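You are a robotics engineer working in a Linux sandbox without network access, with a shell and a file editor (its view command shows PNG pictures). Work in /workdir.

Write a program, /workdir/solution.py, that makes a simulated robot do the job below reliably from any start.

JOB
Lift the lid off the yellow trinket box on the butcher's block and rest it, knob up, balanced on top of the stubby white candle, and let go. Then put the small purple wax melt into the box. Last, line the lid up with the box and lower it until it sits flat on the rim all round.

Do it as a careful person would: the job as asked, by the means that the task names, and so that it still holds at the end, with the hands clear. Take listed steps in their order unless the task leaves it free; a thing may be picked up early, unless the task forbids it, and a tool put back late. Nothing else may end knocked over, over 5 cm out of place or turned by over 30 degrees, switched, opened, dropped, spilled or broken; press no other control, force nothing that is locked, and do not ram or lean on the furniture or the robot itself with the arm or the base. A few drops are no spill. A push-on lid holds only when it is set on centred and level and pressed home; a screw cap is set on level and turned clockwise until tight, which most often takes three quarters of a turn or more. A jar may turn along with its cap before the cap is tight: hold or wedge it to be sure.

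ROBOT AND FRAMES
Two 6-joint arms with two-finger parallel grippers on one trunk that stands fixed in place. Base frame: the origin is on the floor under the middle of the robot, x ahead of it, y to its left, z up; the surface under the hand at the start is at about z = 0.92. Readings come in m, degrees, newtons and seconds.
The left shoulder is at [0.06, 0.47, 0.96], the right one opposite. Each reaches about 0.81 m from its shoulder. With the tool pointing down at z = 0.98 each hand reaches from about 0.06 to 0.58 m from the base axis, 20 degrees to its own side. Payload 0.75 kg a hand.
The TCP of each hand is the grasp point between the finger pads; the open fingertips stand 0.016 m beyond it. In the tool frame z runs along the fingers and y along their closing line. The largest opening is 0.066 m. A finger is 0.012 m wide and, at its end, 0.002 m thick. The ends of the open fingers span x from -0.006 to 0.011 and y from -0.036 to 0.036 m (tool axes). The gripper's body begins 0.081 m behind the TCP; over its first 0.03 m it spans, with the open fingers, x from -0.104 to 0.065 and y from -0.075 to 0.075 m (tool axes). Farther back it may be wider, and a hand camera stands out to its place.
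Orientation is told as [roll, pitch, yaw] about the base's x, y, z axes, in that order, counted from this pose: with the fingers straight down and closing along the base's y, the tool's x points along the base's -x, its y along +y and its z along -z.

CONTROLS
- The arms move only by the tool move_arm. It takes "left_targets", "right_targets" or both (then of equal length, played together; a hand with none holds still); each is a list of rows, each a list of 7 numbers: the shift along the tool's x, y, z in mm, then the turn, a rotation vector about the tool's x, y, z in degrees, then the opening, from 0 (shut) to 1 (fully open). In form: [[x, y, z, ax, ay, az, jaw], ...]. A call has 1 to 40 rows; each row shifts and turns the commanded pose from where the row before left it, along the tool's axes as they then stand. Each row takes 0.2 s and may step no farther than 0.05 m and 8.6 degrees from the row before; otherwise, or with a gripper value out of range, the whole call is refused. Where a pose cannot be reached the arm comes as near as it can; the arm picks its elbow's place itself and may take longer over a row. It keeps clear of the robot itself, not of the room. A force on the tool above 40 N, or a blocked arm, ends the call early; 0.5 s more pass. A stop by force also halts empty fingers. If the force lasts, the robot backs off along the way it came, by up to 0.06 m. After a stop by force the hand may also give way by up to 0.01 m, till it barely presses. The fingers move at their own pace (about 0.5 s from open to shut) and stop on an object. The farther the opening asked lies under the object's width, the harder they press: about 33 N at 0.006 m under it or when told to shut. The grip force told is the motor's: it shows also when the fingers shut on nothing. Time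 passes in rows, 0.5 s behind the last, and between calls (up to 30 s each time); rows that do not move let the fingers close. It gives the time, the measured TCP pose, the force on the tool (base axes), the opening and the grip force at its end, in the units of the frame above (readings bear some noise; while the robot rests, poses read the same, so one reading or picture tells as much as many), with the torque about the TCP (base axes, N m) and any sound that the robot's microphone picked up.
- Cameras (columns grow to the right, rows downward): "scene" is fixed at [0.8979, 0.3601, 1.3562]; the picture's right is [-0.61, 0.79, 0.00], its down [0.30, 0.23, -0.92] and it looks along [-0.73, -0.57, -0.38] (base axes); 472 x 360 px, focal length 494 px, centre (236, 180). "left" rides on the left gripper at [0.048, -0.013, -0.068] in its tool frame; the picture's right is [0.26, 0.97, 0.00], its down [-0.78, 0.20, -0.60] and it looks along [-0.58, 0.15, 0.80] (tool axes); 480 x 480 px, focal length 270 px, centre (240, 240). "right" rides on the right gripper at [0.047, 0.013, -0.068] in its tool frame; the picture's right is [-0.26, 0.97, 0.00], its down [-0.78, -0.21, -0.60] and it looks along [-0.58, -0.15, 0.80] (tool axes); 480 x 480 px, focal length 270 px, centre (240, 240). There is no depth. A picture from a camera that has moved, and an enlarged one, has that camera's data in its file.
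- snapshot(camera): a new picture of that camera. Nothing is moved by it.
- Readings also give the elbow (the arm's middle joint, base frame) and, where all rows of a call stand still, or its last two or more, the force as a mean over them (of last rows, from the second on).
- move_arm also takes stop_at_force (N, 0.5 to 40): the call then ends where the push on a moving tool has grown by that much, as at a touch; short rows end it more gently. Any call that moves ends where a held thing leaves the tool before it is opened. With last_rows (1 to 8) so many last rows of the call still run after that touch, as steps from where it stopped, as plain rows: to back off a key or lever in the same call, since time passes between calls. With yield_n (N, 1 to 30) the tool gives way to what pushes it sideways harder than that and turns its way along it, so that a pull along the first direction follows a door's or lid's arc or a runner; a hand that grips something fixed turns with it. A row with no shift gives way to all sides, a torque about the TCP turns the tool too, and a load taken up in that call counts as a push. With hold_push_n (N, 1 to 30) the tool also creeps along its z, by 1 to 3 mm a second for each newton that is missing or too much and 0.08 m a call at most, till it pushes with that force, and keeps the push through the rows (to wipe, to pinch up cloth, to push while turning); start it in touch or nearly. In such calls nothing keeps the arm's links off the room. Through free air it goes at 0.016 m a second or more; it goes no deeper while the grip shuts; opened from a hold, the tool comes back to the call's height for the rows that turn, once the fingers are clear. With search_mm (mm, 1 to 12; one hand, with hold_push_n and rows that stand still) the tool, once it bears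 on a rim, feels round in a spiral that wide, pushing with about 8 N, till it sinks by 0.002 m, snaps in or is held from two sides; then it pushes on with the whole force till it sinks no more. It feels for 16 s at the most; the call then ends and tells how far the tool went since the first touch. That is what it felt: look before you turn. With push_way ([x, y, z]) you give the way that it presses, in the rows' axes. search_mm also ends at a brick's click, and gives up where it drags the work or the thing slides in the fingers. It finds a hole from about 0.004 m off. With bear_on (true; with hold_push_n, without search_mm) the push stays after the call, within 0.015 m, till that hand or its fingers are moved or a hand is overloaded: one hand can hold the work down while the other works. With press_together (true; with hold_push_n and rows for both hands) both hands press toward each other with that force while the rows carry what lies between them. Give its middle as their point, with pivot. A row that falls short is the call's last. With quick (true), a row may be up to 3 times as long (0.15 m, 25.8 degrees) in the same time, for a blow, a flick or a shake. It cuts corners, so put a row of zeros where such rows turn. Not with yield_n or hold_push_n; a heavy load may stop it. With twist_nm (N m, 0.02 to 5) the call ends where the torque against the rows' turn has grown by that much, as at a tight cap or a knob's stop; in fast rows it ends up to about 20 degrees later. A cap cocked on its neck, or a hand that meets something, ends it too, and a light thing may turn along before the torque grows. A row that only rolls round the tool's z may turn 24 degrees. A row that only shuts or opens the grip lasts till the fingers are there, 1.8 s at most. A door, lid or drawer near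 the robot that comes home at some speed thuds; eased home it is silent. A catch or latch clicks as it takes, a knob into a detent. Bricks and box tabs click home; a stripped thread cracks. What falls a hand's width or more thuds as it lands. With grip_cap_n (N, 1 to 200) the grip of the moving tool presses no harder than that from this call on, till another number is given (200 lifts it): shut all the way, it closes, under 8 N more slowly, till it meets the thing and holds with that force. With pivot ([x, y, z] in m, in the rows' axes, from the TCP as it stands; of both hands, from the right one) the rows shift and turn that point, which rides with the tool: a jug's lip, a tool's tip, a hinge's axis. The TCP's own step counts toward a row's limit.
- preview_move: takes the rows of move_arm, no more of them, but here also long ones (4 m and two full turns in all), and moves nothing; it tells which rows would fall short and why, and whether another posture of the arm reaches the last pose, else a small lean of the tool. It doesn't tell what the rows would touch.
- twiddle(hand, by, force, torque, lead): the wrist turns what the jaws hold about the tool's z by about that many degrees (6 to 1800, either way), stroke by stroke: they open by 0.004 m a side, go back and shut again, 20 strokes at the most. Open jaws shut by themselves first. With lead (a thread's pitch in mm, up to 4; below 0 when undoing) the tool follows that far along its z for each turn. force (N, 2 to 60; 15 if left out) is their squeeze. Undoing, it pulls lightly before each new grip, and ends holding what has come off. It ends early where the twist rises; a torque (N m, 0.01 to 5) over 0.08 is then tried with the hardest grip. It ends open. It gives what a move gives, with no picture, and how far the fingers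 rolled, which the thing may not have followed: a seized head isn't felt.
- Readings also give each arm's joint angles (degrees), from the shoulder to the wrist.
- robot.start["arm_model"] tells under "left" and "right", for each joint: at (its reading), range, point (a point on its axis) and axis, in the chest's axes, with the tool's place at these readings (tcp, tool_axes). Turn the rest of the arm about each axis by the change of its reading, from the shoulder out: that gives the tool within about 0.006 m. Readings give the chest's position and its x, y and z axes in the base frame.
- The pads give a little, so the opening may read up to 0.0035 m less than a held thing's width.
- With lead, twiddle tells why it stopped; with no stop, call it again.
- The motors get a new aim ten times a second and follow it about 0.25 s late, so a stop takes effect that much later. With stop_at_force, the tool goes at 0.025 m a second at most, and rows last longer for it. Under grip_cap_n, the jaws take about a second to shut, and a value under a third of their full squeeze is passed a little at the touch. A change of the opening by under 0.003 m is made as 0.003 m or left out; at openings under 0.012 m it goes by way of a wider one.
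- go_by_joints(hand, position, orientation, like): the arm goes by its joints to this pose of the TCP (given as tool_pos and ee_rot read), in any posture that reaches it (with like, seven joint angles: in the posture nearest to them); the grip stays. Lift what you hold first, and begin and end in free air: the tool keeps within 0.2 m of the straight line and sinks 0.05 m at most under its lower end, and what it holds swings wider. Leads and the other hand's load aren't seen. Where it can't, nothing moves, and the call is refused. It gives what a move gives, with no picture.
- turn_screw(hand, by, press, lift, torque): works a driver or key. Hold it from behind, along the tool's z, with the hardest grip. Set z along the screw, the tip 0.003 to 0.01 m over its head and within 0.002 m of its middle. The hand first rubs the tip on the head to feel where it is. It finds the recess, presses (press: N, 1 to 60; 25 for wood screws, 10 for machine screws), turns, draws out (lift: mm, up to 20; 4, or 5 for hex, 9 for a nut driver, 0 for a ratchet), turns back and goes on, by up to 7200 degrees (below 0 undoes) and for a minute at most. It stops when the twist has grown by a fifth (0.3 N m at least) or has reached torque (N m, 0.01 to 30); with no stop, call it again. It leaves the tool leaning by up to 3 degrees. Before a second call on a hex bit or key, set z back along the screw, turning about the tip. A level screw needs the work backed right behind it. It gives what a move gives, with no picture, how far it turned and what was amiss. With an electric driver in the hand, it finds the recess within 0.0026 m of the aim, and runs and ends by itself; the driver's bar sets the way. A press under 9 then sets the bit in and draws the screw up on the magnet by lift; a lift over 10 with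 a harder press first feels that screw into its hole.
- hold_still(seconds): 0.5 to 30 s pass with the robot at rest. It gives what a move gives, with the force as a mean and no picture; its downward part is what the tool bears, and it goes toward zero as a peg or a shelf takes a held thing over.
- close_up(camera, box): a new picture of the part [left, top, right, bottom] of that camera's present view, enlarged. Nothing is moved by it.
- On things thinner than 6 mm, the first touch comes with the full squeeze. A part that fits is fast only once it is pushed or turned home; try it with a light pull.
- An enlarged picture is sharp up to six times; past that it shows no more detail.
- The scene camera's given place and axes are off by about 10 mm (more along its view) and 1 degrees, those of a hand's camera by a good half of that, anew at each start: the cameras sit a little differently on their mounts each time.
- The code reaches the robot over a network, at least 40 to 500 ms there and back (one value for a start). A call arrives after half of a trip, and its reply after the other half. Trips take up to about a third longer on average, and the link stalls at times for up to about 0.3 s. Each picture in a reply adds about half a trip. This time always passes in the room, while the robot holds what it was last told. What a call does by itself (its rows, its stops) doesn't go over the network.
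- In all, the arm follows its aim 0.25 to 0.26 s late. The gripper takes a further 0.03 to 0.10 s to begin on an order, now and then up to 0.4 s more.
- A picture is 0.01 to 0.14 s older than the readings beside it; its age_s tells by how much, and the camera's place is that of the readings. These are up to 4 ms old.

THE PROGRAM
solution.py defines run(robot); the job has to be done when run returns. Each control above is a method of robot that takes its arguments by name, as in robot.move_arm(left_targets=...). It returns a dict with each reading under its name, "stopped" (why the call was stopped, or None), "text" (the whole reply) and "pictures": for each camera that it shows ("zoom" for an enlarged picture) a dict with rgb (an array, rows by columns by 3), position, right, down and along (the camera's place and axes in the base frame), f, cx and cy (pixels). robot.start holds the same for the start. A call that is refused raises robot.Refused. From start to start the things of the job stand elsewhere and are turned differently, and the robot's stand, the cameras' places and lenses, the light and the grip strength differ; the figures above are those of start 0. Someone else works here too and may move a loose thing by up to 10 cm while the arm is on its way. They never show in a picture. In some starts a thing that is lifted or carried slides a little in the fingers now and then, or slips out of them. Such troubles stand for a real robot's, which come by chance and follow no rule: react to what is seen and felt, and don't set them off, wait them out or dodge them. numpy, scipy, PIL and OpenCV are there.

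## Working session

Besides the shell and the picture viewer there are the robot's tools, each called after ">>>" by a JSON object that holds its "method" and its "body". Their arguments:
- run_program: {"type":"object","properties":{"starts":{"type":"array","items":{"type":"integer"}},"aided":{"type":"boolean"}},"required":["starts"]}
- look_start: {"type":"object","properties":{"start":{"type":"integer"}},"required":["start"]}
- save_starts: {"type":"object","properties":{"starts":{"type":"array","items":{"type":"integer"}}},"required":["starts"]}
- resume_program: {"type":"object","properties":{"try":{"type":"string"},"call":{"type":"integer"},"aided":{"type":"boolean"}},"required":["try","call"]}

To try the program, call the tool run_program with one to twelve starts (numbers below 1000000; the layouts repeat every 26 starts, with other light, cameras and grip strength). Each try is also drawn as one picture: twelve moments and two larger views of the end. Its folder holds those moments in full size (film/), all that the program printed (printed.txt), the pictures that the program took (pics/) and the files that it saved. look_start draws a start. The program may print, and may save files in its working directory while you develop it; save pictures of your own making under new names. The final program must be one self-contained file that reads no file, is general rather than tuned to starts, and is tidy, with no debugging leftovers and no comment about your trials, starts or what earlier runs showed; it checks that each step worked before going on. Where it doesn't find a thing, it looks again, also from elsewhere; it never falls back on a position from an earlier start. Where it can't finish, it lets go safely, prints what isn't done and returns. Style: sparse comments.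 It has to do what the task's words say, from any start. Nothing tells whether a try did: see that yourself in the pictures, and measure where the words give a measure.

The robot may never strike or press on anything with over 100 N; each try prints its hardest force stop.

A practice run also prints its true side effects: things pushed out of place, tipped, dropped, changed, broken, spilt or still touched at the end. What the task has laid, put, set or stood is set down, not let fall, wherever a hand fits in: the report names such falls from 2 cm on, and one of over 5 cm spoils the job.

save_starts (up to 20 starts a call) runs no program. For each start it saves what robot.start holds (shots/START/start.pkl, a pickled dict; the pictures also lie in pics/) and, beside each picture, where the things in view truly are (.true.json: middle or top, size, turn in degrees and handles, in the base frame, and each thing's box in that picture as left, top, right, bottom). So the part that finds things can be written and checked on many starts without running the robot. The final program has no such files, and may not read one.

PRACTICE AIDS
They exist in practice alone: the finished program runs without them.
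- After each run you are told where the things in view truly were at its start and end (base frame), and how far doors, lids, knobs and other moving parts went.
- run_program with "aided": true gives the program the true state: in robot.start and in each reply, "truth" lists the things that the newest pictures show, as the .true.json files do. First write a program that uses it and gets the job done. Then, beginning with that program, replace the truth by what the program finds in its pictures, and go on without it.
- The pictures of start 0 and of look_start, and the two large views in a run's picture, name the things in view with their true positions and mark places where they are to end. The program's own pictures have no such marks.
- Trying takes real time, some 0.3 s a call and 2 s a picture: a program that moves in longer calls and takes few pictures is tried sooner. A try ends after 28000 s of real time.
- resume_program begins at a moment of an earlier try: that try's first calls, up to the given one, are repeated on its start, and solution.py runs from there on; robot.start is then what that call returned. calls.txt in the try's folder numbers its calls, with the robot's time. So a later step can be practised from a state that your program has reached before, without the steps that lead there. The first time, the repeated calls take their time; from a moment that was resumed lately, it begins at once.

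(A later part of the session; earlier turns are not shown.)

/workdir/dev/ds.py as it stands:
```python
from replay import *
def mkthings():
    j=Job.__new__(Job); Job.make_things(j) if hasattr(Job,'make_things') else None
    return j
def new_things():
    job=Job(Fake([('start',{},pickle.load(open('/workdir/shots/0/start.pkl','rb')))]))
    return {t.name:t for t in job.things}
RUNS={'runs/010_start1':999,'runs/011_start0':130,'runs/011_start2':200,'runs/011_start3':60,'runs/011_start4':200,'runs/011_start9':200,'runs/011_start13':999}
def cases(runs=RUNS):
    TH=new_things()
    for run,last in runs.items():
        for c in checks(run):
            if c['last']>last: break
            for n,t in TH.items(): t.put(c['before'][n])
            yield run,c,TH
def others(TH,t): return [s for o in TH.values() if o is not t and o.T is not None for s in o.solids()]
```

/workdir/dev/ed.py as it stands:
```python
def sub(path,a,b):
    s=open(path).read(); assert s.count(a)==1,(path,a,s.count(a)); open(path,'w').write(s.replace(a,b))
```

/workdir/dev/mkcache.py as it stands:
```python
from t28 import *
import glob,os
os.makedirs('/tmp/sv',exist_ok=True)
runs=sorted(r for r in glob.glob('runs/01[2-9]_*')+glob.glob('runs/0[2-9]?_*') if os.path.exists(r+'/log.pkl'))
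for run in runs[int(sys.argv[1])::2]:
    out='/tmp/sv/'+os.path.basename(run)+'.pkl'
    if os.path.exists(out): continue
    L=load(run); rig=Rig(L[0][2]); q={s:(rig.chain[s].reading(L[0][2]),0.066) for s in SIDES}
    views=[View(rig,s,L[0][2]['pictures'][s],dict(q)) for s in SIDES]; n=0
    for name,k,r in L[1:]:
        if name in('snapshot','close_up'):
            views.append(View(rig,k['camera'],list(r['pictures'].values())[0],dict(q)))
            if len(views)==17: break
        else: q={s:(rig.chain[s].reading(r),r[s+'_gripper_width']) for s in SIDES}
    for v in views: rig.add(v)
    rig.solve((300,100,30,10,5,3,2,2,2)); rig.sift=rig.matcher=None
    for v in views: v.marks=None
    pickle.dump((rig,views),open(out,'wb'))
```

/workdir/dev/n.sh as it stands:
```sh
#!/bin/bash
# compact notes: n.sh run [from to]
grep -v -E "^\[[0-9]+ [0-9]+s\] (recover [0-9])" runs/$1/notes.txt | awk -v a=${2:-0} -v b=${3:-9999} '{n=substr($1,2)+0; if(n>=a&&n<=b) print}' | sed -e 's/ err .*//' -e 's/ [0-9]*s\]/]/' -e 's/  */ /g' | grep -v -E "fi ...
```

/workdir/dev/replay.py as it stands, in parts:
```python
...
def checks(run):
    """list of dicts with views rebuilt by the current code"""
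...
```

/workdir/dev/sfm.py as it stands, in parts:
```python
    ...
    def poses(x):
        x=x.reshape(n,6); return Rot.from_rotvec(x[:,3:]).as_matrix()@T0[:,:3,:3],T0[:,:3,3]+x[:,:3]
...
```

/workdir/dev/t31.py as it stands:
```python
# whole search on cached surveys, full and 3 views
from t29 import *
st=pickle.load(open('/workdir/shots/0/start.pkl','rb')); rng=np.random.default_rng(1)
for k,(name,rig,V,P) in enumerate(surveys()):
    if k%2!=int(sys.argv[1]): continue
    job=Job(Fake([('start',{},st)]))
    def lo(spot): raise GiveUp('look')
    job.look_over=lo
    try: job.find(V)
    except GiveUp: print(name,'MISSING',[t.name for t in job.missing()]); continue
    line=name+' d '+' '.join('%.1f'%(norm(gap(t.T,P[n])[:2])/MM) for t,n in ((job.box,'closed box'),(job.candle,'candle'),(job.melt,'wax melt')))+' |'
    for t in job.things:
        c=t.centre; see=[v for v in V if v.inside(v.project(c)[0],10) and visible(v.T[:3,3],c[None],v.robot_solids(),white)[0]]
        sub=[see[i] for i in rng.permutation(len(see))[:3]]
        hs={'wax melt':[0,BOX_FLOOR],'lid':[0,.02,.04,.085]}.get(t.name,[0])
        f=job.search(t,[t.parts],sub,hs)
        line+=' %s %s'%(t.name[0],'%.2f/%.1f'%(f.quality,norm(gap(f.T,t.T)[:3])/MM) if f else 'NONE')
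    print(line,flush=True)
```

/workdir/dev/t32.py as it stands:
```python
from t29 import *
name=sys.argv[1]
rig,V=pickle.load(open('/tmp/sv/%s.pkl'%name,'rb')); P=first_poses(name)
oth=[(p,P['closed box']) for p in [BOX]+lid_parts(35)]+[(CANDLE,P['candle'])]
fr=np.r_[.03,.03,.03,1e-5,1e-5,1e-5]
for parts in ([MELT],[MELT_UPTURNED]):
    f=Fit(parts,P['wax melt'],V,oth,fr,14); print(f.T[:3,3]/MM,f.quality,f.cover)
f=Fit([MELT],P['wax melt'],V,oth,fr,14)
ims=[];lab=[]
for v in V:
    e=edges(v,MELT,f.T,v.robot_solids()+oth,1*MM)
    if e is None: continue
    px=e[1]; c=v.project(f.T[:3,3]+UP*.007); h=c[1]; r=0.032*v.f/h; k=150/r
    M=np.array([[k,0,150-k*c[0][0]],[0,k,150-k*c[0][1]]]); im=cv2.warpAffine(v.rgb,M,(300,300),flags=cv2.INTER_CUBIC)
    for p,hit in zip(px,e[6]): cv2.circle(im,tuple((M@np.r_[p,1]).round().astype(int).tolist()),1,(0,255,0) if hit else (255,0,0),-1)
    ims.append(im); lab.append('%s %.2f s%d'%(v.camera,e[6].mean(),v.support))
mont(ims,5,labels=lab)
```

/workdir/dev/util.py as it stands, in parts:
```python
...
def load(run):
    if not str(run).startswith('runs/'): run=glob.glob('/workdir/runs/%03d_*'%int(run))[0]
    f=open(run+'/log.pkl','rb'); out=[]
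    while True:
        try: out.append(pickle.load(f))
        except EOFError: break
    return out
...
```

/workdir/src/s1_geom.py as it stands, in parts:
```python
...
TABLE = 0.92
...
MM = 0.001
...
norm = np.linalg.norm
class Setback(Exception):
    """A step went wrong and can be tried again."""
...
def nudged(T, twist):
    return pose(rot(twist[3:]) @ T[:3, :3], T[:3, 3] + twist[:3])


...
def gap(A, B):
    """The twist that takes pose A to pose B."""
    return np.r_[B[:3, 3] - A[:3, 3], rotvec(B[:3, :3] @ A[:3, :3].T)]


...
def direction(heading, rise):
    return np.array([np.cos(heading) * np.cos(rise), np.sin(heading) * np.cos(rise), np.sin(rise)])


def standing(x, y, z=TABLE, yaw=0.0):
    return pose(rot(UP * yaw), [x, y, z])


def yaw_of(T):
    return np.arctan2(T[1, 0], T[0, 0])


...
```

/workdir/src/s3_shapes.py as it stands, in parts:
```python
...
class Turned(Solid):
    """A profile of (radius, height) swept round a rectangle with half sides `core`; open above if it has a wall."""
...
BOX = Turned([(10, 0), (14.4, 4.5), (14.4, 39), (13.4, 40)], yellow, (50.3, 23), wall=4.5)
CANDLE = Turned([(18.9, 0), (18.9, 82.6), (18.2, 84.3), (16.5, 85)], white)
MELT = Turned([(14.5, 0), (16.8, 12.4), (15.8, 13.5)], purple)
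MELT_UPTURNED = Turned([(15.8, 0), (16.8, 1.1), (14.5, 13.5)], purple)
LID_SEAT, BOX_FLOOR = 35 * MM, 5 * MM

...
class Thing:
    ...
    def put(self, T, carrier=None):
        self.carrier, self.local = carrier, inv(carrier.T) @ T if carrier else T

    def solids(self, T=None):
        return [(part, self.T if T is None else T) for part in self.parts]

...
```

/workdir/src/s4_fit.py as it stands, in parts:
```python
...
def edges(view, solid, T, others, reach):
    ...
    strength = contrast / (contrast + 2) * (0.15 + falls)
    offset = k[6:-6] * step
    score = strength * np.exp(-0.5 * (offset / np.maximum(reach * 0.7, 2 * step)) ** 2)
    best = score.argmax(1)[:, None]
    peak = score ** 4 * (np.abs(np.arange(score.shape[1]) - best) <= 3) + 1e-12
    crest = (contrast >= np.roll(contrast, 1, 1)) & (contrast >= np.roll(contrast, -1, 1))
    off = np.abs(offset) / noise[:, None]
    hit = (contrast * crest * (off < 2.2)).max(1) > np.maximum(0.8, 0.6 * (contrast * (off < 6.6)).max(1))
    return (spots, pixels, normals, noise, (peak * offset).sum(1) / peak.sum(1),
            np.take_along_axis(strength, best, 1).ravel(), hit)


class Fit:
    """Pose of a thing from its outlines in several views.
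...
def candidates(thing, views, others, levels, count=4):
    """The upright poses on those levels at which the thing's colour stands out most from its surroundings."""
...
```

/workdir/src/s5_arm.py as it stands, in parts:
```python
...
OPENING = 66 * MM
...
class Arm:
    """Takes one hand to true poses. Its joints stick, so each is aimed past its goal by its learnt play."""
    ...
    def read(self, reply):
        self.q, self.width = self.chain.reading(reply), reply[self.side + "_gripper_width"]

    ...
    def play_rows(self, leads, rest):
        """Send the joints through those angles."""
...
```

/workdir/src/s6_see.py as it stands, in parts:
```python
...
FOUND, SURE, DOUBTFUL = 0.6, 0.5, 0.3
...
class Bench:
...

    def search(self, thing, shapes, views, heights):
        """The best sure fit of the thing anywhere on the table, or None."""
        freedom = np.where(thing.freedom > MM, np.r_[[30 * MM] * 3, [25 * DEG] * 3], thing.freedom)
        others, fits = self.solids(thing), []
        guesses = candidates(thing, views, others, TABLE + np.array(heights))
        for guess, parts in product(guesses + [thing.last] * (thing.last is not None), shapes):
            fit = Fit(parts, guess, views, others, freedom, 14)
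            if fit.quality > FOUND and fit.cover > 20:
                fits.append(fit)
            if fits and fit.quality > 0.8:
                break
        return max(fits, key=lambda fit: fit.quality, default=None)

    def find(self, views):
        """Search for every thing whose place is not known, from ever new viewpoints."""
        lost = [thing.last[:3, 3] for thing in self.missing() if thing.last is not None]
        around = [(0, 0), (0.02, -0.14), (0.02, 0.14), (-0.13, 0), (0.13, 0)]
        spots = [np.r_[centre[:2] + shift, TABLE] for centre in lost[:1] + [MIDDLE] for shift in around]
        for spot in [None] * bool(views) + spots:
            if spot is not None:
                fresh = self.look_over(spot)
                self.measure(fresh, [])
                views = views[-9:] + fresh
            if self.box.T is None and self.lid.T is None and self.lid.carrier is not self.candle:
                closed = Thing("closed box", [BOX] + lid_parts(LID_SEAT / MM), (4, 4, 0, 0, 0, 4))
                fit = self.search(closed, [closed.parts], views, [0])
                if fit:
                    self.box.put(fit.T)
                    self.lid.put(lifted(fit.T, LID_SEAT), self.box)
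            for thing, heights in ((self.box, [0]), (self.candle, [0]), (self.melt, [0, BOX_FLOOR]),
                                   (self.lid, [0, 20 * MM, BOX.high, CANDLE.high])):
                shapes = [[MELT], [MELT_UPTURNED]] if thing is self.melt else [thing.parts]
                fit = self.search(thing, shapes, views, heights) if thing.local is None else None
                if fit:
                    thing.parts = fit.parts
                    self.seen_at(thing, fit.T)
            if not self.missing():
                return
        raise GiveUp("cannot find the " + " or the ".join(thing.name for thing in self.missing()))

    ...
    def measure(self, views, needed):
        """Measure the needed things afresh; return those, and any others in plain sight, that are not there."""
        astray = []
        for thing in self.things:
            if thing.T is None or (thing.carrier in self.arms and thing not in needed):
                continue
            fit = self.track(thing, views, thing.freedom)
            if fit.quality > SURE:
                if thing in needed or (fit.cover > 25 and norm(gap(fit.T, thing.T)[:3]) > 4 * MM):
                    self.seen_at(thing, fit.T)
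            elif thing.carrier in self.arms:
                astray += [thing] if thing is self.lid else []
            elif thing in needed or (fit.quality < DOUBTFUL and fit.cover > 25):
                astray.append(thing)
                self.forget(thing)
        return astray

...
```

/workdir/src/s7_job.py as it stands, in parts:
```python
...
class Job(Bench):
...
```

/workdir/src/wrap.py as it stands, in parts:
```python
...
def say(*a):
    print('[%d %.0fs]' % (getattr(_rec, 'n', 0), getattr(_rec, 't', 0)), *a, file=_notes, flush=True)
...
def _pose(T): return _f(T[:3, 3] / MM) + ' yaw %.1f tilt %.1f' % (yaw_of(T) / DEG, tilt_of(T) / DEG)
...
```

View /workdir/v.png

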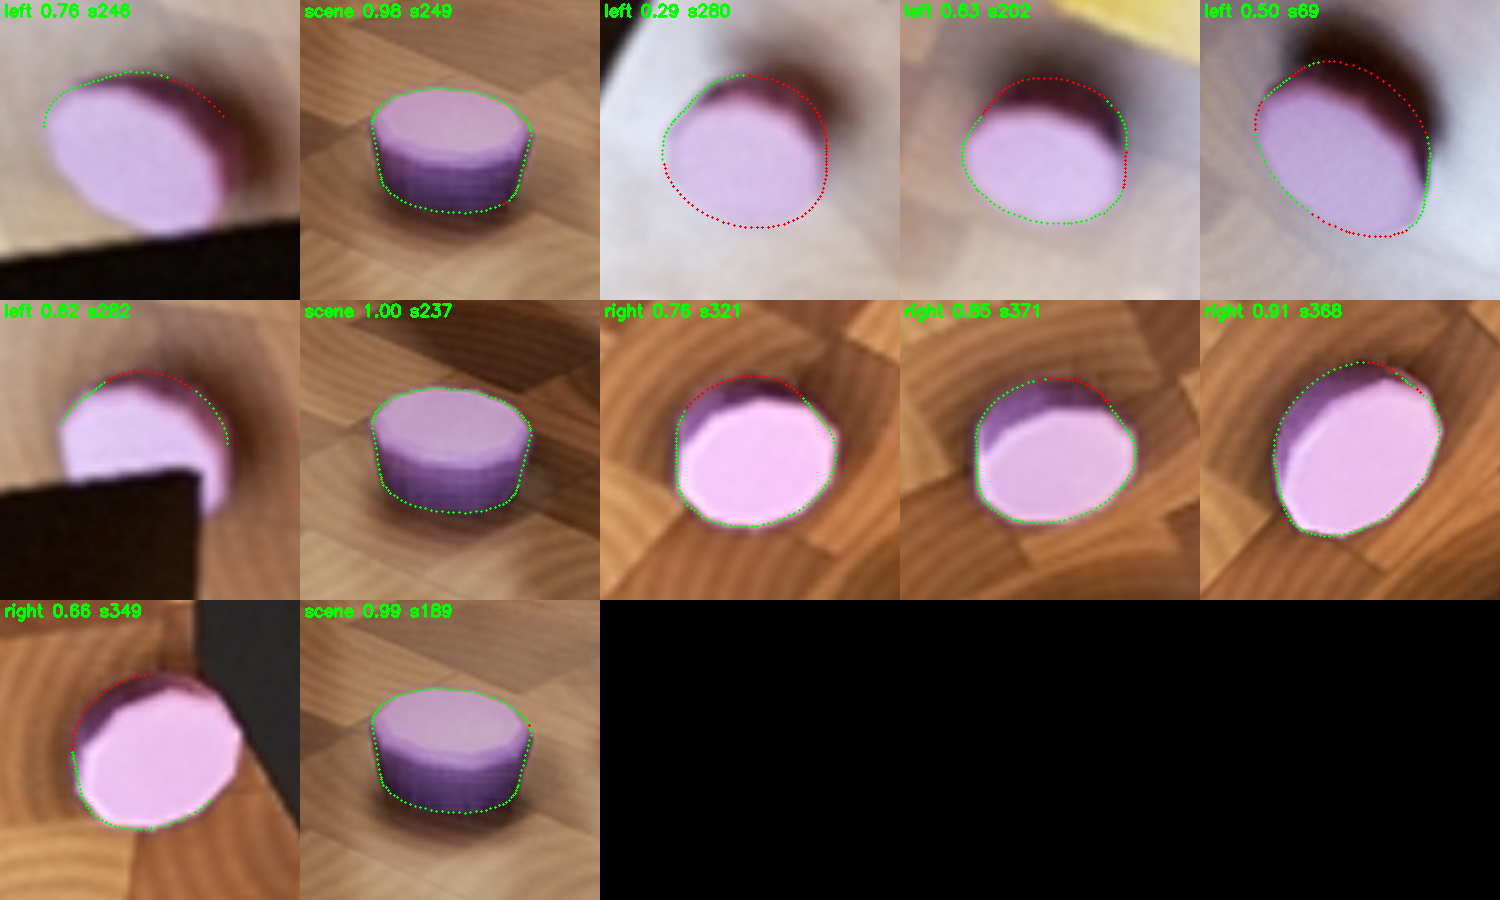

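```bash
cd /workdir && for r in runs/01[456]_*; do if grep -q "raised" $r/notes.txt; then echo "== $r"; grep -E "raised|search .* (wax melt|lid|candle|box) q" $r/notes.txt | sed -e 's/ [0-9]*s\]/]/' -e 's/ yaw.*//' | grep -v -E "^\[3[0-3]\] search .* (closed|candle)" | cut -c1-130 | head -8; fi; done
```

```text
== runs/014_start40
[31] search 0.5s wax melt q 0.82 cov 159 (359.9 -40.8 920.0)
[55] place raised Setback('not where it was expected: candle')
[66] search 0.5s candle q 0.93 cov 79 (453.3 361.4 920.0)
[78] place raised Setback('not where it was expected: candle')
[89] search 0.5s candle q 0.95 cov 84 (453.4 361.3 920.0)
[102] place raised Setback('not where it was expected: candle')
[113] search 0.5s candle q 0.93 cov 75 (453.3 361.3 920.0)
[125] place raised Setback('not where it was expected: candle')
== runs/014_start43
[31] search 0.5s wax melt q 0.92 cov 36 (344.7 -130.1 919.5)
[66] pick raised Setback('not where it was expected: wax melt')
[76] search 0.5s wax melt q 0.79 cov 54 (441.4 -124.1 920.2)
== runs/014_start44
[31] search 1.0s wax melt q 0.79 cov 112 (314.7 22.5 919.9)
[72] pick raised Setback('not where it was expected: wax melt')
[81] search 0.4s wax melt q 0.67 cov 54 (387.0 -31.1 920.0)
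== runs/014_start48
[32] search 0.5s wax melt q 0.89 cov 103 (344.4 -78.0 919.6)
[117] place raised Setback('the left arm stopped: stopped in row 15 (left hand): the force on the tool passed its limit at 40 N (t
[122] place raised Setback('the left arm stopped: stopped in row 6 (left hand): the force on the tool passed its limit at 40 N (th
[127] place raised Setback('the left arm stopped: stopped in row 6 (left hand): the force on the tool passed its limit at 40 N (th
[132] place raised Setback('the left arm stopped: stopped in row 3 (left hand): the force on the tool passed its limit at 40 N (th
[137] place raised Setback('the left arm stopped: stopped in row 6 (left hand): the force on the tool passed its limit at 40 N (th
[142] place raised Setback('the left arm stopped: stopped in row 3 (left hand): the force on the tool passed its limit at 40 N (th
[146] place raised Setback('the left arm stopped: stopped in row 6 (left hand): the force on the tool passed its limit at 40 N (th
== runs/015_start53
[31] search 0.4s wax melt q 0.89 cov 103 (353.6 -188.2 919.7)
[82] lower raised Setback('the right hand does not settle')
[82] pick raised Setback('the right hand does not settle')
[102] lower raised Setback('the right hand does not settle')
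[102] pick raised Setback('the right hand does not settle')
[122] lower raised Setback('the right hand does not settle')
[122] pick raised Setback('the right hand does not settle')
[142] lower raised Setback('the right hand does not settle')
== runs/016_start53
[31] search 0.6s wax melt q 0.88 cov 104 (353.6 -188.3 919.7)
[75] pick raised Setback('not seen where it was expected: wax melt')
[84] search 0.6s wax melt q 0.80 cov 46 (438.9 -229.4 920.1)
== runs/016_start63
[31] search 2.0s wax melt q 0.71 cov 200 (498.7 -93.8 919.9)
[73] pick raised Setback('not seen where it was expected: wax melt')
[82] search 0.5s wax melt q 0.70 cov 57 (423.8 -82.8 919.8)
== runs/016_start65
[31] search 2.2s wax melt q 0.71 cov 214 (420.3 -81.2 920.1)
[72] pick raised Setback('not seen where it was expected: wax melt')
[81] search 0.6s wax melt q 0.77 cov 55 (383.6 -38.2 919.8)
```

```bash
cd /workdir && cat > dev/t33.py <<'E'
# quality of true / displaced poses on recorded checks under variants of the hit rule
from ds import *
import inspect
src=open('src/s4_fit.py').read()
OLD="    return (spots, pixels, normals, noise, (peak"
VAR={'old':'',
 'col':"    hit |= (falls * (off < 2.2)).max(1) > np.maximum(0.5, 0.9 * falls.max(1))\n",
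 'col.3':"    hit |= (falls * (off < 1.5)).max(1) > np.maximum(0.3, 0.9 * falls.max(1))\n",
}
G={}
for k,v in VAR.items():
    g=dict(globals()); exec(src.replace(OLD,v+OLD),g); G[k]=g['Fit']
runs=sorted(glob.glob('runs/01[3-6]_*'))[int(sys.argv[1])::2]; rng=np.random.default_rng(0); out=[]
for run in runs:
    if run in('runs/014_start40','runs/015_start53','runs/014_start48'): continue
    TH=new_things()
    for c in checks(run):
        if len(c['views'])<3 or not c['needed']: continue
        for n,t in TH.items(): t.put(c['after'][n])
        for n in c['needed']:
            t=TH[n]
            if t.T is None: continue
            oth=others(TH,t); row=[]
            a=rng.uniform(0,7); 
            for F in G.values():
                row.append([F(t.parts,nudged(t.T,np.r_[direction(a,0)*d,0,0,0]),c['views'],oth,t.freedom*fr,reach).quality for d,fr,reach in((0,1,1),(.006,1,1),(.05,1,14))])
            out.append((run,c['last'],n+'*'*(c['load']==n),np.array(row)))
pickle.dump(out,open('/tmp/t33_%s.pkl'%sys.argv[1],'wb'))
E
(timeout 570 python dev/t33.py 0 & timeout 570 python dev/t33.py 1; wait); python - <<'E'
import pickle,numpy as np
np.set_printoptions(precision=2,suppress=True,linewidth=200)
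O=sum((pickle.load(open('/tmp/t33_%d.pkl'%k,'rb')) for k in (0,1)),[])
for n in sorted({o[2] for o in O}):
    X=np.array([o[3] for o in O if o[2]==n]); print(n,len(X))
    for v in range(X.shape[1]): print('   true',np.percentile(X[:,v,0],[0,2,10,50]),'6mm',np.percentile(X[:,v,1],[50,90,100]),'50mm',np.percentile(X[:,v,2],[50,90,98,100]))
E
```

```text
box 265
   true [0.58 0.77 0.84 0.92] 6mm [0.17 0.26 0.41] 50mm [0.12 0.23 0.93 0.97]
   true [0.77 0.86 0.92 0.96] 6mm [0.19 0.29 0.43] 50mm [0.13 0.25 0.96 0.97]
   true [0.7  0.86 0.91 0.96] 6mm [0.18 0.27 0.42] 50mm [0.13 0.24 0.96 0.97]
candle 132
   true [0.7  0.73 0.82 0.94] 6mm [0.06 0.12 0.32] 50mm [0.14 0.44 0.89 0.95]
   true [0.7  0.74 0.82 0.95] 6mm [0.06 0.13 0.48] 50mm [0.14 0.44 0.89 0.95]
   true [0.7  0.74 0.82 0.95] 6mm [0.06 0.13 0.38] 50mm [0.15 0.44 0.89 0.95]
lid 176
   true [0.76 0.79 0.87 0.94] 6mm [0.11 0.19 0.28] 50mm [0.13 0.19 0.22 0.26]
   true [0.79 0.86 0.93 0.97] 6mm [0.14 0.23 0.32] 50mm [0.14 0.21 0.27 0.31]
   true [0.79 0.85 0.92 0.97] 6mm [0.13 0.2  0.29] 50mm [0.14 0.2  0.25 0.3 ]
lid* 176
   true [0.54 0.68 0.75 0.88] 6mm [0.12 0.22 0.32] 50mm [0.13 0.22 0.31 0.95]
   true [0.69 0.76 0.84 0.94] 6mm [0.17 0.28 0.36] 50mm [0.14 0.25 0.37 0.97]
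   true [0.71 0.73 0.82 0.93] 6mm [0.15 0.24 0.35] 50mm [0.14 0.24 0.36 0.97]
wax melt 91
   true [0.63 0.73 0.79 0.89] 6mm [0.13 0.2  0.32] 50mm [0.08 0.18 0.31 0.37]
   true [0.73 0.79 0.85 0.96] 6mm [0.15 0.22 0.32] 50mm [0.08 0.18 0.31 0.37]
   true [0.73 0.79 0.84 0.95] 6mm [0.14 0.21 0.34] 50mm [0.08 0.18 0.31 0.37]
wax melt* 91
   true [0.51 0.56 0.69 0.87] 6mm [0.12 0.19 0.29] 50mm [0.13 0.27 0.32 0.38]
   true [0.56 0.57 0.78 0.91] 6mm [0.16 0.22 0.34] 50mm [0.13 0.27 0.32 0.38]
   true [0.56 0.57 0.76 0.91] 6mm [0.14 0.2  0.32] 50mm [0.13 0.27 0.32 0.38]
```

```bash
cd /workdir && python - <<'E'
import sys; sys.path.insert(0,'dev')
from ed import sub
sub('src/s4_fit.py',"    return (spots, pixels, normals, noise, (peak","    hit |= (falls * (off < 2.2)).max(1) > np.maximum(0.5, 0.9 * falls.max(1))\n    return (spots, pixels, normals, noise, (peak")
E
python dev/t32.py 014_start47; (python dev/t31.py 0 & python dev/t31.py 1; wait) > /tmp/o.txt; grep -c . /tmp/o.txt; grep MISS /tmp/o.txt; for k in b c l w; do echo $k $(grep -c "$k NONE" /tmp/o.txt); done; grep -o -E "[bclw] [0-9.]+/[0-9.]+" /tmp/o.txt | awk -F/ '$2>2.5'
```

```text
[437.69  14.29 919.97] 0.9223255449520076 249.57274742744917
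[438.17  14.06 921.6 ] 0.9240853825532533 255.64965790128824
52
b 11
c 1
l 17
w 5
```

```bash
cd /workdir && python - <<'E'
import sys; sys.path.insert(0,'dev')
from ed import sub
sub('src/s3_shapes.py',"MELT_UPTURNED = Turned([(15.8, 0), (16.8, 1.1), (14.5, 13.5)], purple)\n","")
sub('src/s6_see.py','''    def search(self, thing, shapes, views, heights):
''','''    def search(self, thing, views, heights):
''')
sub('src/s6_see.py','''        others, fits = self.solids(thing), []
        guesses = candidates(thing, views, others, TABLE + np.array(heights))
        for guess, parts in product(guesses + [thing.last] * (thing.last is not None), shapes):
            fit = Fit(parts, guess, views, others, freedom, 14)
''','''        others, levels, fits = self.solids(thing), TABLE + np.array(heights), []
        guesses = candidates(thing, views, others, levels)
        if thing.last is not None:
            guesses += [standing(*thing.last[:2, 3], level, yaw_of(thing.last)) for level in levels]
        for guess in guesses:
            fit = Fit(thing.parts, guess, views, others, freedom, 14)
''')
sub('src/s6_see.py',"fit = self.search(closed, [closed.parts], views, [0])","fit = self.search(closed, views, [0])")
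sub('src/s6_see.py','''                                   (self.lid, [0, 20 * MM, BOX.high, CANDLE.high])):
                shapes = [[MELT], [MELT_UPTURNED]] if thing is self.melt else [thing.parts]
                fit = self.search(thing, shapes, views, heights) if thing.local is None else None
                if fit:
                    thing.parts = fit.parts
''','''                                   (self.lid, [0, 20 * MM, LID_SEAT, CANDLE.high])):
                fit = self.search(thing, views, heights) if thing.local is None else None
                if fit:
''')
E
sed -i 's/job.search(t,\[t.parts\],sub,hs)/job.search(t,sub,hs)/; s/\[0,.02,.04,.085\]/[0,.02,.035,.085]/' dev/t31.py
cat > src/drop.py <<'E'


# ---- dev only: let go of the load once, at a moment chosen by the start
import os, re
_m = re.search(r'start(\d+)', os.getcwd())
_CASES = [('lid', 1, 'rise'), ('lid', 1, 'across'), ('wax melt', 1, 'rise'), ('wax melt', 1, 'across'),
          ('lid', 2, 'rise'), ('lid', 2, 'across'), ('lid', 2, 'hover'), ('wax melt', 1, 'hover'), ('lid', 1, 'hover')]
_st = dict(picks={}, calls=0, done=False, case=None)
_follow = Arm.follow
def _dropping(self, poses, learn=True):
    if _st['case'] is None:
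        _st['case'] = _CASES[(int(_m[1]) if _m else int(self.robot.start['left_tool_pos'][0] * 1e4)) % len(_CASES)]
        print('case', _st['case'], os.getcwd())
    name, nth, when = _st['case']
    if self.load and self.load.name == name and not _st['done'] and _st['picks'].get(name) == nth:
        _st['calls'] += 1
        far = norm(gap(self.T, poses[-1])[:2]) > 0.04
        if (when == 'rise' and _st['calls'] == 1) or (when != 'rise' and far):
            _follow(self, poses[:max(1, len(poses) // 2)] if when == 'across' else poses, learn)
            _st['done'] = True
            say('DROP at', _pose(self.load.T))
            self.jaw = min(1, (self.width + 0.014) / OPENING); self.play_rows([], 2); self.jaw = 0.0; self.play_rows([], 2)
            raise Setback('test drop')
    _follow(self, poses, learn)
Arm.follow = _dropping
_pick = Job.pick
def _counting(self, arm, thing, grip):
    _st['picks'][thing.name] = _st['picks'].get(thing.name, 0) + 1
    _pick(self, arm, thing, grip)
Job.pick = _counting
E
./mk.sh src/wrap.py src/drop.py
```

```text
(no output)
```

>>> {"method": "run_program", "body": {"starts": [67,73,74,75,77,78,79,80,81]}}

```text
start 67: the program ran to its end; ended at 268 s after 175 calls; force stops 0; side effects: none; picture: runs/017_start67/film.png
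truly, at the start (base frame, m): trinket box lid middle [0.49, 0.03, 0.972], turned 0.0 degrees; stubby candle middle [0.479, 0.264, 0.962], turned 98.0 degrees; lavender wax melt middle [0.478, -0.081, 0.927], turned 106.0 degrees; yellow trinket box middle [0.49, 0.03, 0.94], turned 0.0 degrees
truly, at the end (base frame, m): trinket box lid middle [0.49, 0.03, 0.972], turned 0.0 degrees; stubby candle middle [0.479, 0.264, 0.963], turned 98.0 degrees; yellow trinket box middle [0.49, 0.03, 0.94], turned 0.0 degrees
truly, parts that move: left block drawer slides from 0 (shut) to 343 (open) mm: 0 at the start, 0 to 0 on the way, 0 at the end
case ('lid', 2, 'rise') /workdir/runs/017_start67
Setback: not seen where it was expected: wax melt.
Setback: test drop.
Done.

start 73: the program ran to its end; ended at 296 s after 163 calls; force stops 0; side effects: none; picture: runs/017_start73/film.png
truly, at the start (base frame, m): trinket box lid middle [0.49, 0.13, 0.972], turned 0.0 degrees; stubby candle middle [0.523, 0.319, 0.962], turned -84.0 degrees; lavender wax melt middle [0.44, 0.012, 0.927], turned 162.0 degrees; yellow trinket box middle [0.49, 0.13, 0.94], turned 0.0 degrees; dog figurine middle [0.684, 0.19, 0.966], turned 0.0 degrees; flapjack middle [0.674, 0.434, 0.937], turned -15.0 degrees
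truly, at the end (base frame, m): trinket box lid middle [0.49, 0.129, 0.972], turned 0.0 degrees; stubby candle middle [0.523, 0.319, 0.963], turned -84.0 degrees; yellow trinket box middle [0.49, 0.13, 0.94], turned 0.0 degrees
truly, parts that move: left block drawer slides from 0 (shut) to 343 (open) mm: 0 at the start, 0 to 0 on the way, 0 at the end
case ('lid', 1, 'across') /workdir/runs/017_start73
Setback: test drop.
Done.

start 74: the program ran to its end; ended at 302 s after 170 calls; force stops 0; side effects: none; picture: runs/017_start74/film.png
truly, at the start (base frame, m): trinket box lid middle [0.49, -0.07, 0.972], turned 0.0 degrees; stubby candle middle [0.434, 0.092, 0.962], turned 112.0 degrees; lavender wax melt middle [0.343, -0.08, 0.927], turned 130.0 degrees; yellow trinket box middle [0.49, -0.07, 0.94], turned 0.0 degrees; dog figurine middle [0.684, -0.01, 0.966], turned 0.0 degrees
truly, at the end (base frame, m): trinket box lid middle [0.49, -0.07, 0.972], turned 0.0 degrees; stubby candle middle [0.434, 0.092, 0.963], turned 112.0 degrees; yellow trinket box middle [0.49, -0.07, 0.94], turned 0.0 degrees
case ('wax melt', 1, 'rise') /workdir/runs/017_start74
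Setback: not seen where it was expected: wax melt.
Done.

start 75: the program ran to its end; ended at 258 s after 138 calls; force stops 0; side effects: none; picture: runs/017_start75/film.png
truly, at the start (base frame, m): trinket box lid middle [0.49, -0.07, 0.972], turned 0.0 degrees; stubby candle middle [0.432, 0.207, 0.962], turned -97.0 degrees; lavender wax melt middle [0.511, -0.148, 0.927], turned 169.0 degrees; yellow trinket box middle [0.49, -0.07, 0.94], turned 0.0 degrees
truly, at the end (base frame, m): trinket box lid middle [0.489, -0.07, 0.972], turned 0.0 degrees; stubby candle middle [0.432, 0.207, 0.963], turned -97.0 degrees; yellow trinket box middle [0.49, -0.07, 0.94], turned 0.0 degrees
truly, parts that move: left block drawer slides from 0 (shut) to 343 (open) mm: 0 at the start, 0 to 0 on the way, 0 at the end
case ('wax melt', 1, 'across') /workdir/runs/017_start75
Setback: test drop.
Done.

start 77: the program ran to its end; ended at 297 s after 180 calls; force stops 0; side effects: none; picture: runs/017_start77/film.png
truly, at the start (base frame, m): trinket box lid middle [0.54, 0.08, 0.972], turned 0.0 degrees; stubby candle middle [0.427, 0.149, 0.962], turned 108.0 degrees; lavender wax melt middle [0.369, 0.023, 0.927], turned 54.0 degrees; yellow trinket box middle [0.54, 0.08, 0.94], turned 0.0 degrees
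truly, at the end (base frame, m): trinket box lid middle [0.542, 0.08, 0.972], turned 1.0 degrees; stubby candle middle [0.427, 0.149, 0.963], turned 108.0 degrees; yellow trinket box middle [0.54, 0.08, 0.94], turned 0.0 degrees
truly, parts that move: left block drawer slides from 0 (shut) to 343 (open) mm: 0 at the start, 0 to 0 on the way, 0 at the end
case ('lid', 2, 'across') /workdir/runs/017_start77
Setback: test drop.
Done.

start 78: the program ran to its end; ended at 284 s after 171 calls; force stops 0; side effects: none; picture: runs/017_start78/film.png
truly, at the start (base frame, m): trinket box lid middle [0.54, -0.12, 0.972], turned 0.0 degrees; stubby candle middle [0.385, 0.004, 0.962], turned 115.0 degrees; lavender wax melt middle [0.355, -0.094, 0.927], turned 100.0 degrees; yellow trinket box middle [0.54, -0.12, 0.94], turned 0.0 degrees
truly, at the end (base frame, m): trinket box lid middle [0.539, -0.12, 0.972], turned 1.0 degrees; stubby candle middle [0.385, 0.004, 0.963], turned 115.0 degrees; yellow trinket box middle [0.54, -0.12, 0.94], turned 0.0 degrees
case ('lid', 2, 'hover') /workdir/runs/017_start78
Setback: test drop.
Stopping: cannot find the wax melt.
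Not done: rest the lid on the candle; put the wax melt into the box; close the box with its lid

start 79: the program ran to its end; ended at 279 s after 142 calls; force stops 0; side effects: none; picture: runs/017_start79/film.png
truly, at the start (base frame, m): trinket box lid middle [0.49, -0.07, 0.972], turned 0.0 degrees; stubby candle middle [0.53, 0.193, 0.962], turned -141.0 degrees; lavender wax melt middle [0.352, -0.189, 0.927], turned 159.0 degrees; yellow trinket box middle [0.49, -0.07, 0.94], turned 0.0 degrees
truly, at the end (base frame, m): trinket box lid middle [0.488, -0.071, 0.972], turned 0.0 degrees; stubby candle middle [0.53, 0.193, 0.963], turned -141.0 degrees; yellow trinket box middle [0.49, -0.07, 0.94], turned 0.0 degrees
truly, parts that move: left block drawer slides from 0 (shut) to 343 (open) mm: 0 at the start, 0 to 0 on the way, 0 at the end; scale cradle slides from -3 (shut) to 18 (open) mm: 0 at the start, 0 to 0 on the way, 0 at the end; scale needle turns from -80 (shut) to 420 (open) degrees: 0 at the start, 0 to 0 on the way, 0 at the end
case ('wax melt', 1, 'hover') /workdir/runs/017_start79
Setback: test drop.
Done.

start 80: the program ran to its end; ended at 197 s after 134 calls; force stops 0; side effects: none; picture: runs/017_start80/film.png
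truly, at the start (base frame, m): trinket box lid middle [0.49, 0.03, 0.972], turned 0.0 degrees; stubby candle middle [0.584, 0.136, 0.962], turned -115.0 degrees; lavender wax melt middle [0.368, 0.019, 0.927], turned 64.0 degrees; yellow trinket box middle [0.49, 0.03, 0.94], turned 0.0 degrees
truly, at the end (base frame, m): trinket box lid middle [0.491, 0.031, 0.972], turned 0.0 degrees; stubby candle middle [0.584, 0.136, 0.963], turned -115.0 degrees; yellow trinket box middle [0.49, 0.03, 0.94], turned 0.0 degrees
truly, parts that move: left block drawer slides from 0 (shut) to 343 (open) mm: 0 at the start, 0 to 0 on the way, 0 at the end; espresso mode dial turns from 0 (shut) to 120 (open) degrees: 0 at the start, 0 to 0 on the way, 0 at the end
case ('lid', 1, 'hover') /workdir/runs/017_start80
Setback: test drop.
Done.

start 81: the program ran to its end; ended at 235 s after 161 calls; force stops 0; side effects: none; picture: runs/017_start81/film.png
truly, at the start (base frame, m): trinket box lid middle [0.54, -0.12, 0.972], turned 0.0 degrees; stubby candle middle [0.442, -0.006, 0.962], turned -165.0 degrees; lavender wax melt middle [0.323, -0.099, 0.927], turned 28.0 degrees; yellow trinket box middle [0.54, -0.12, 0.94], turned 0.0 degrees
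truly, at the end (base frame, m): trinket box lid middle [0.541, -0.12, 0.972], turned 0.0 degrees; stubby candle middle [0.442, -0.006, 0.963], turned -166.0 degrees; yellow trinket box middle [0.54, -0.12, 0.94], turned 0.0 degrees
case ('lid', 1, 'rise') /workdir/runs/017_start81
Setback: test drop.
Done.
```

```bash
cd /workdir && for s in 67 73 75 77 78 79 80 81; do echo "== $s"; dev/n.sh 017_start$s | grep -A9 DROP | grep -v -E "set_jaws|lower|raised" | cut -c1-150; done
```

```text
== 67
[128] DROP at (486.5 264.4 1024.1) yaw 14.9 tilt 0.8
[140] fit box q 0.95 cov 33 n3 (497.6 30.5 920.0) yaw -0.7 tilt 0.0 d (0.6 0.6 -0.0) (0.0 0.0 -1.2)
[140] fit candle q 0.46 cov 143 n3 (486.0 263.6 920.0) yaw 0.0 tilt 0.0 d (0.2 0.4 0.0) (0.0 0.0 0.0)
[140] fit wax melt q 0.85 cov 24 n3 (521.2 35.0 925.4) yaw 42.2 tilt 0.0 d (0.6 -0.4 0.1) (0.0 0.0 0.0)
[140] search 0.7s lid q 0.95 cov 127 (485.8 264.2 1005.1) yaw 15.1 tilt 0.4
[140] choose 0.4s lid left c5.1 L40 h-4>1 to (497.0 29.9 955.0) yaw 0.5 tilt 0.0
[145] fit box q 0.85 cov 10 n3 (496.9 30.4 920.0) yaw 0.8 tilt 0.0 d (-0.0 0.5 -0.0) (0.0 -0.0 0.3)
[145] fit candle q 0.97 cov 59 n3 (485.8 263.8 920.0) yaw 0.0 tilt 0.0 d (-0.0 0.5 0.0) (0.0 0.0 0.0)
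== 73
[47] DROP at (498.8 222.2 1030.4) yaw -0.2 tilt 0.4
[59] fit box q 0.89 cov 91 n3 (486.7 135.3 920.0) yaw 0.7 tilt 0.0 d (0.0 -0.0 0.0) (0.0 -0.0 0.3)
[59] fit candle q 0.98 cov 96 n3 (518.1 324.9 920.0) yaw -0.0 tilt 0.0 d (0.0 0.1 0.0) (0.0 0.0 0.0)
[59] search 0.7s lid q 0.97 cov 54 (502.5 219.1 920.6) yaw 3.4 tilt 0.6
[59] choose 4.8s lid left c14.8 L16 h18>3 to (518.1 324.8 1005.0) yaw 0.4 tilt 0.0
[64] fit box q 0.83 cov 28 n3 (486.0 135.3 920.0) yaw 0.8 tilt 0.0 d (-0.7 -0.0 0.0) (0.0 -0.0 0.4)
[64] fit candle q 0.96 cov 44 n3 (518.0 324.7 920.0) yaw -0.0 tilt 0.0 d (-0.1 -0.1 0.0) (0.0 0.0 0.0)
[64] fit lid q 0.94 cov 25 n3 (502.8 218.8 920.2) yaw 3.4 tilt 0.3 d (0.3 -0.3 -0.4) (-0.2 0.2 -0.0)
== 75
[84] DROP at (505.3 -90.2 987.2) yaw 13.1 tilt 6.8
[97] fit box q 0.92 cov 136 n3 (489.1 -66.4 920.0) yaw 0.2 tilt 0.0 d (-0.6 0.3 0.0) (0.0 0.0 0.1)
[97] fit candle q 0.73 cov 4 n3 (430.0 211.1 920.0) yaw 0.0 tilt 0.0 d (-0.3 0.6 0.0) (0.0 0.0 0.0)
[97] search 0.4s wax melt q 0.74 cov 30 (508.5 -64.8 924.5) yaw 0.0 tilt 0.0
[97] choose 0.4s lid left c8.8 L50 h5>7 to (489.8 -66.8 955.0) yaw 0.2 tilt 0.0
[102] fit box q 0.82 cov 9 n3 (489.8 -67.6 920.0) yaw 0.1 tilt 0.0 d (0.0 -0.9 -0.0) (0.0 0.0 -0.1)
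[102] fit candle q 0.88 cov 12 n3 (430.1 210.3 920.0) yaw 0.0 tilt 0.0 d (-0.2 -0.3 0.0) (0.0 0.0 0.0)
[102] fit lid q 0.97 cov 51 n3 (429.0 209.5 1005.0) yaw 15.0 tilt 0.3 d (-0.1 -0.1 0.0) (-0.0 -0.0 0.0)
== 77
[125] DROP at (519.0 97.6 1025.4) yaw 9.7 tilt 0.3
[137] fit box q 0.58 cov 123 n3 (543.3 81.7 920.0) yaw -0.2 tilt 0.0 d (0.0 -0.1 -0.0) (0.0 -0.0 -0.6)
[137] fit candle q 0.87 cov 51 n3 (430.1 151.1 920.0) yaw 0.0 tilt 0.0 d (-0.2 0.3 0.0) (0.0 0.0 0.0)
[137] fit wax melt q 0.21 cov 16 n3 (571.9 74.6 925.2) yaw -59.6 tilt 0.0 d (1.1 -0.4 0.5) (0.0 0.0 0.0)
[137] search 0.7s lid q 0.92 cov 110 (518.2 98.9 960.1) yaw 10.0 tilt 0.3
[137] choose 0.3s lid left c5.8 L35 h19>9 to (543.3 81.8 955.0) yaw 0.3 tilt 0.0
[142] fit box q 0.96 cov 68 n3 (543.3 81.5 920.0) yaw 0.2 tilt 0.0 d (0.0 -0.3 0.0) (-0.0 -0.0 -0.1)
[142] fit candle q 0.94 cov 29 n3 (430.0 151.4 920.0) yaw 0.0 tilt 0.0 d (-0.2 0.6 0.0) (0.0 0.0 0.0)
== 78
[113] DROP at (532.1 -120.6 981.6) yaw 0.4 tilt 0.5
[126] fit box q 0.65 cov 132 n3 (532.2 -120.0 920.0) yaw 0.2 tilt 0.0 d (-0.2 -0.1 0.0) (-0.0 0.0 -0.1)
[126] fit candle q 0.90 cov 14 n3 (377.0 4.4 920.0) yaw -0.0 tilt 0.0 d (0.1 0.3 0.0) (0.0 0.0 0.0)
[126] fit wax melt q 0.10 cov 25 n3 (547.3 -112.1 924.9) yaw 11.0 tilt 0.0 d (0.2 -0.4 -0.0) (0.0 0.0 0.0)
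[126] search 0.4s wax melt none
[126] search 0.6s lid q 0.88 cov 68 (531.0 -119.9 955.2) yaw 0.7 tilt 0.5
[130] fit box q 0.93 cov 24 n2 (532.6 -120.1 920.0) yaw 0.0 tilt 0.0 d (0.3 -0.1 -0.0) (0.0 -0.0 -0.3)
[130] fit lid q 0.78 cov 5 n2 (532.0 -120.6 954.0) yaw 0.4 tilt 0.2 d (1.0 -0.7 -1.2) (-0.5 0.4 -0.3)
== 79
[86] DROP at (491.0 -64.3 976.0) yaw 35.6 tilt 10.3
[99] fit box q 0.98 cov 115 n3 (492.8 -67.7 920.0) yaw 0.2 tilt 0.0 d (-0.1 0.5 0.0) (-0.0 -0.0 0.2)
[99] fit candle q 0.97 cov 62 n3 (531.7 195.1 920.0) yaw 0.0 tilt 0.0 d (-0.5 0.1 0.0) (0.0 0.0 0.0)
[99] fit lid q 0.95 cov 46 n3 (533.2 194.2 1005.5) yaw 15.2 tilt 0.2 d (-0.5 -0.4 0.3) (-0.0 -0.1 0.1)
[99] search 0.3s wax melt none
[104] fit box q 0.98 cov 83 n3 (492.8 -67.6 920.0) yaw 0.1 tilt 0.0 d (-0.1 0.6 -0.0) (0.0 0.0 0.1)
[104] search 0.3s wax melt q 0.94 cov 39 (488.9 -63.2 924.9) yaw 0.0 tilt 0.0
[104] choose 0.3s lid left c7.8 L50 h0>6 to (492.9 -68.2 955.0) yaw -0.0 tilt 0.0
== 80
[47] DROP at (579.6 137.8 1029.3) yaw -14.6 tilt 0.4
[59] fit box q 0.82 cov 74 n3 (487.9 32.1 920.0) yaw 0.0 tilt 0.0 d (-0.1 0.2 0.0) (-0.0 -0.0 0.0)
[59] fit candle q 0.41 cov 142 n3 (581.5 137.8 920.0) yaw 0.0 tilt 0.0 d (-0.1 -0.1 0.0) (0.0 0.0 0.0)
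[59] search 0.7s lid q 0.98 cov 109 (580.4 136.9 1005.1) yaw 164.9 tilt 0.4
[59] choose 0.6s wax melt left c7.8 L20 h11>-43 to (482.6 26.7 927.9) yaw -45.5 tilt 10.0
[64] fit box q 0.85 cov 66 n3 (487.9 32.6 920.0) yaw 0.5 tilt 0.0 d (-0.2 0.7 -0.0) (-0.0 -0.0 0.5)
[64] fit wax melt q 0.92 cov 59 n3 (366.1 20.7 919.8) yaw -0.0 tilt 0.0 d (-0.4 0.3 -0.1) (0.0 0.0 0.0)
== 81
[46] DROP at (539.5 -118.4 969.8) yaw 0.1 tilt 1.0
[59] fit box q 0.68 cov 110 n3 (540.8 -118.6 920.0) yaw -0.2 tilt 0.0 d (-0.1 -0.1 -0.0) (0.0 -0.0 -0.1)
[59] fit candle q 0.90 cov 94 n3 (443.0 -4.7 920.0) yaw -0.0 tilt 0.0 d (-0.2 0.2 0.0) (0.0 0.0 0.0)
[59] search 1.6s lid q 0.84 cov 83 (539.6 -117.1 955.2) yaw -0.2 tilt 0.2
[59] choose 5.9s lid right c18.2 L40 h24>9 to (443.2 -4.9 1005.0) yaw -0.1 tilt 0.0
[64] fit box q 0.91 cov 47 n3 (541.1 -119.1 920.0) yaw 0.2 tilt 0.0 d (0.2 -0.5 0.0) (0.0 0.0 0.3)
[64] fit candle q 0.67 cov 5 n3 (443.1 -4.8 920.0) yaw -0.0 tilt 0.0 d (-0.1 0.1 0.0) (0.0 0.0 0.0)
[64] fit lid q 0.96 cov 68 n3 (539.8 -117.0 955.2) yaw -0.4 tilt 0.2 d (0.1 0.1 -0.0) (0.2 0.0 -0.2)
```

View /workdir/runs/017_start78/film.png

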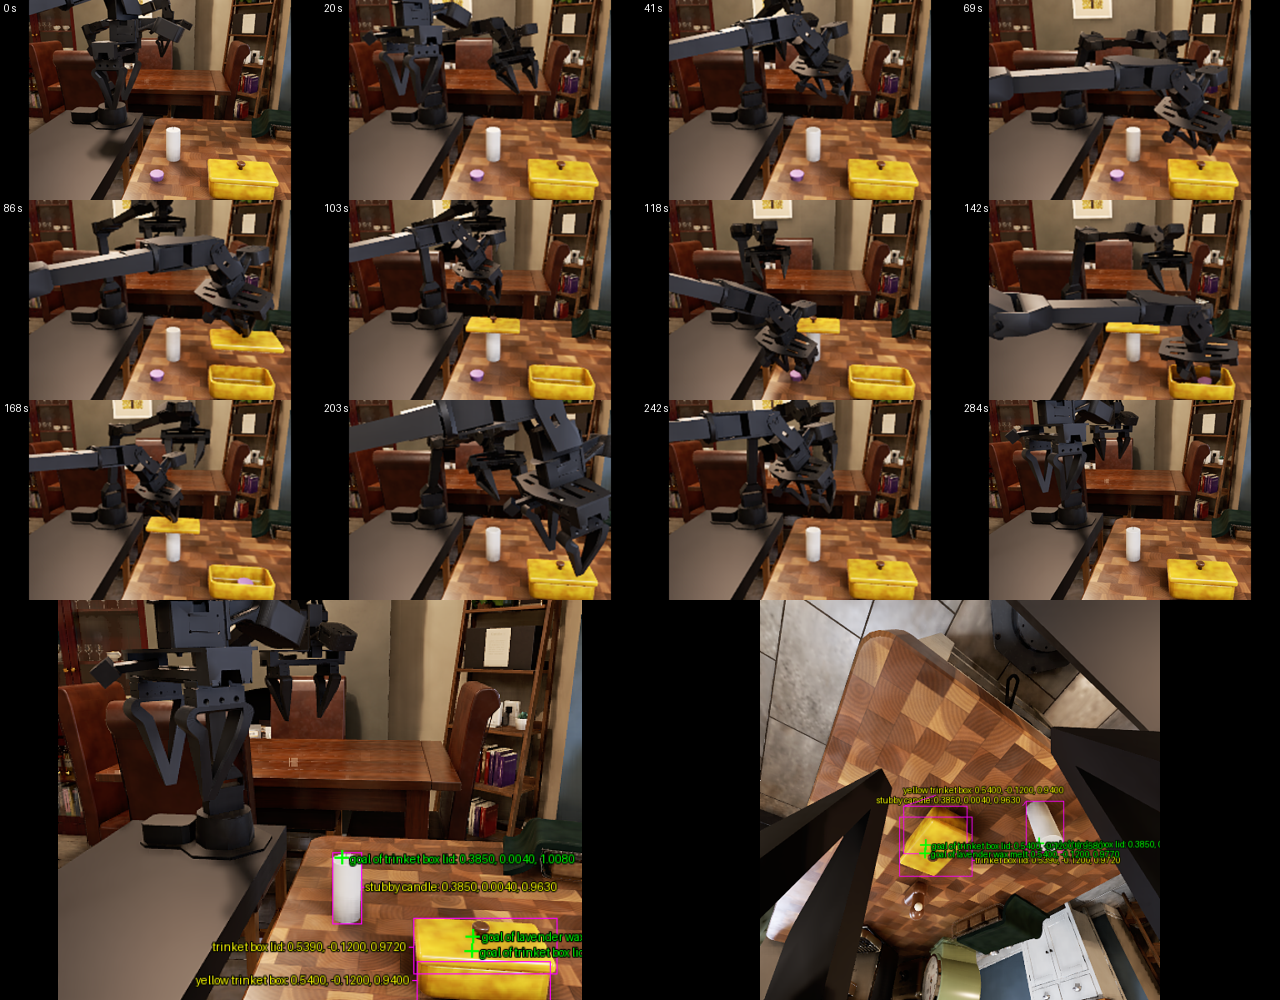

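```bash
cd /workdir && python - <<'E'
import sys; sys.path.insert(0,'dev')
from ed import sub
sub('src/s6_see.py',"            elif thing in needed or (fit.quality < DOUBTFUL and fit.cover > 25):","            elif thing in needed or (fit.quality < DOUBTFUL and fit.cover > 25 and self.lid.T is not None):")
sub('src/drop.py',"""_CASES = [('lid', 1, 'rise'), ('lid', 1, 'across'), ('wax melt', 1, 'rise'), ('wax melt', 1, 'across'),
          ('lid', 2, 'rise'), ('lid', 2, 'across'), ('lid', 2, 'hover'), ('wax melt', 1, 'hover'), ('lid', 1, 'hover')]""",
"""_CASES = [('lid', 1, 0.3), ('lid', 2, 0.4), ('wax melt', 1, 0.2), ('wax melt', 1, 0.35), ('lid', 2, 0.3), ('lid', 1, 0.4), ('lid', 2, 1), ('wax melt', 1, 0.42)]""")
sub('src/drop.py',"poses[:max(1, len(poses) // 2)] if when == 'across' else poses","poses[:max(1, int(len(poses) * when))]")
sub('src/drop.py',"""    _st['picks'][thing.name] = _st['picks'].get(thing.name, 0) + 1
    _pick(self, arm, thing, grip)""","""    _pick(self, arm, thing, grip)
    _st['picks'][thing.name] = _st['picks'].get(thing.name, 0) + 1""")
E
./mk.sh src/wrap.py src/drop.py
```

```text
(no output)
```

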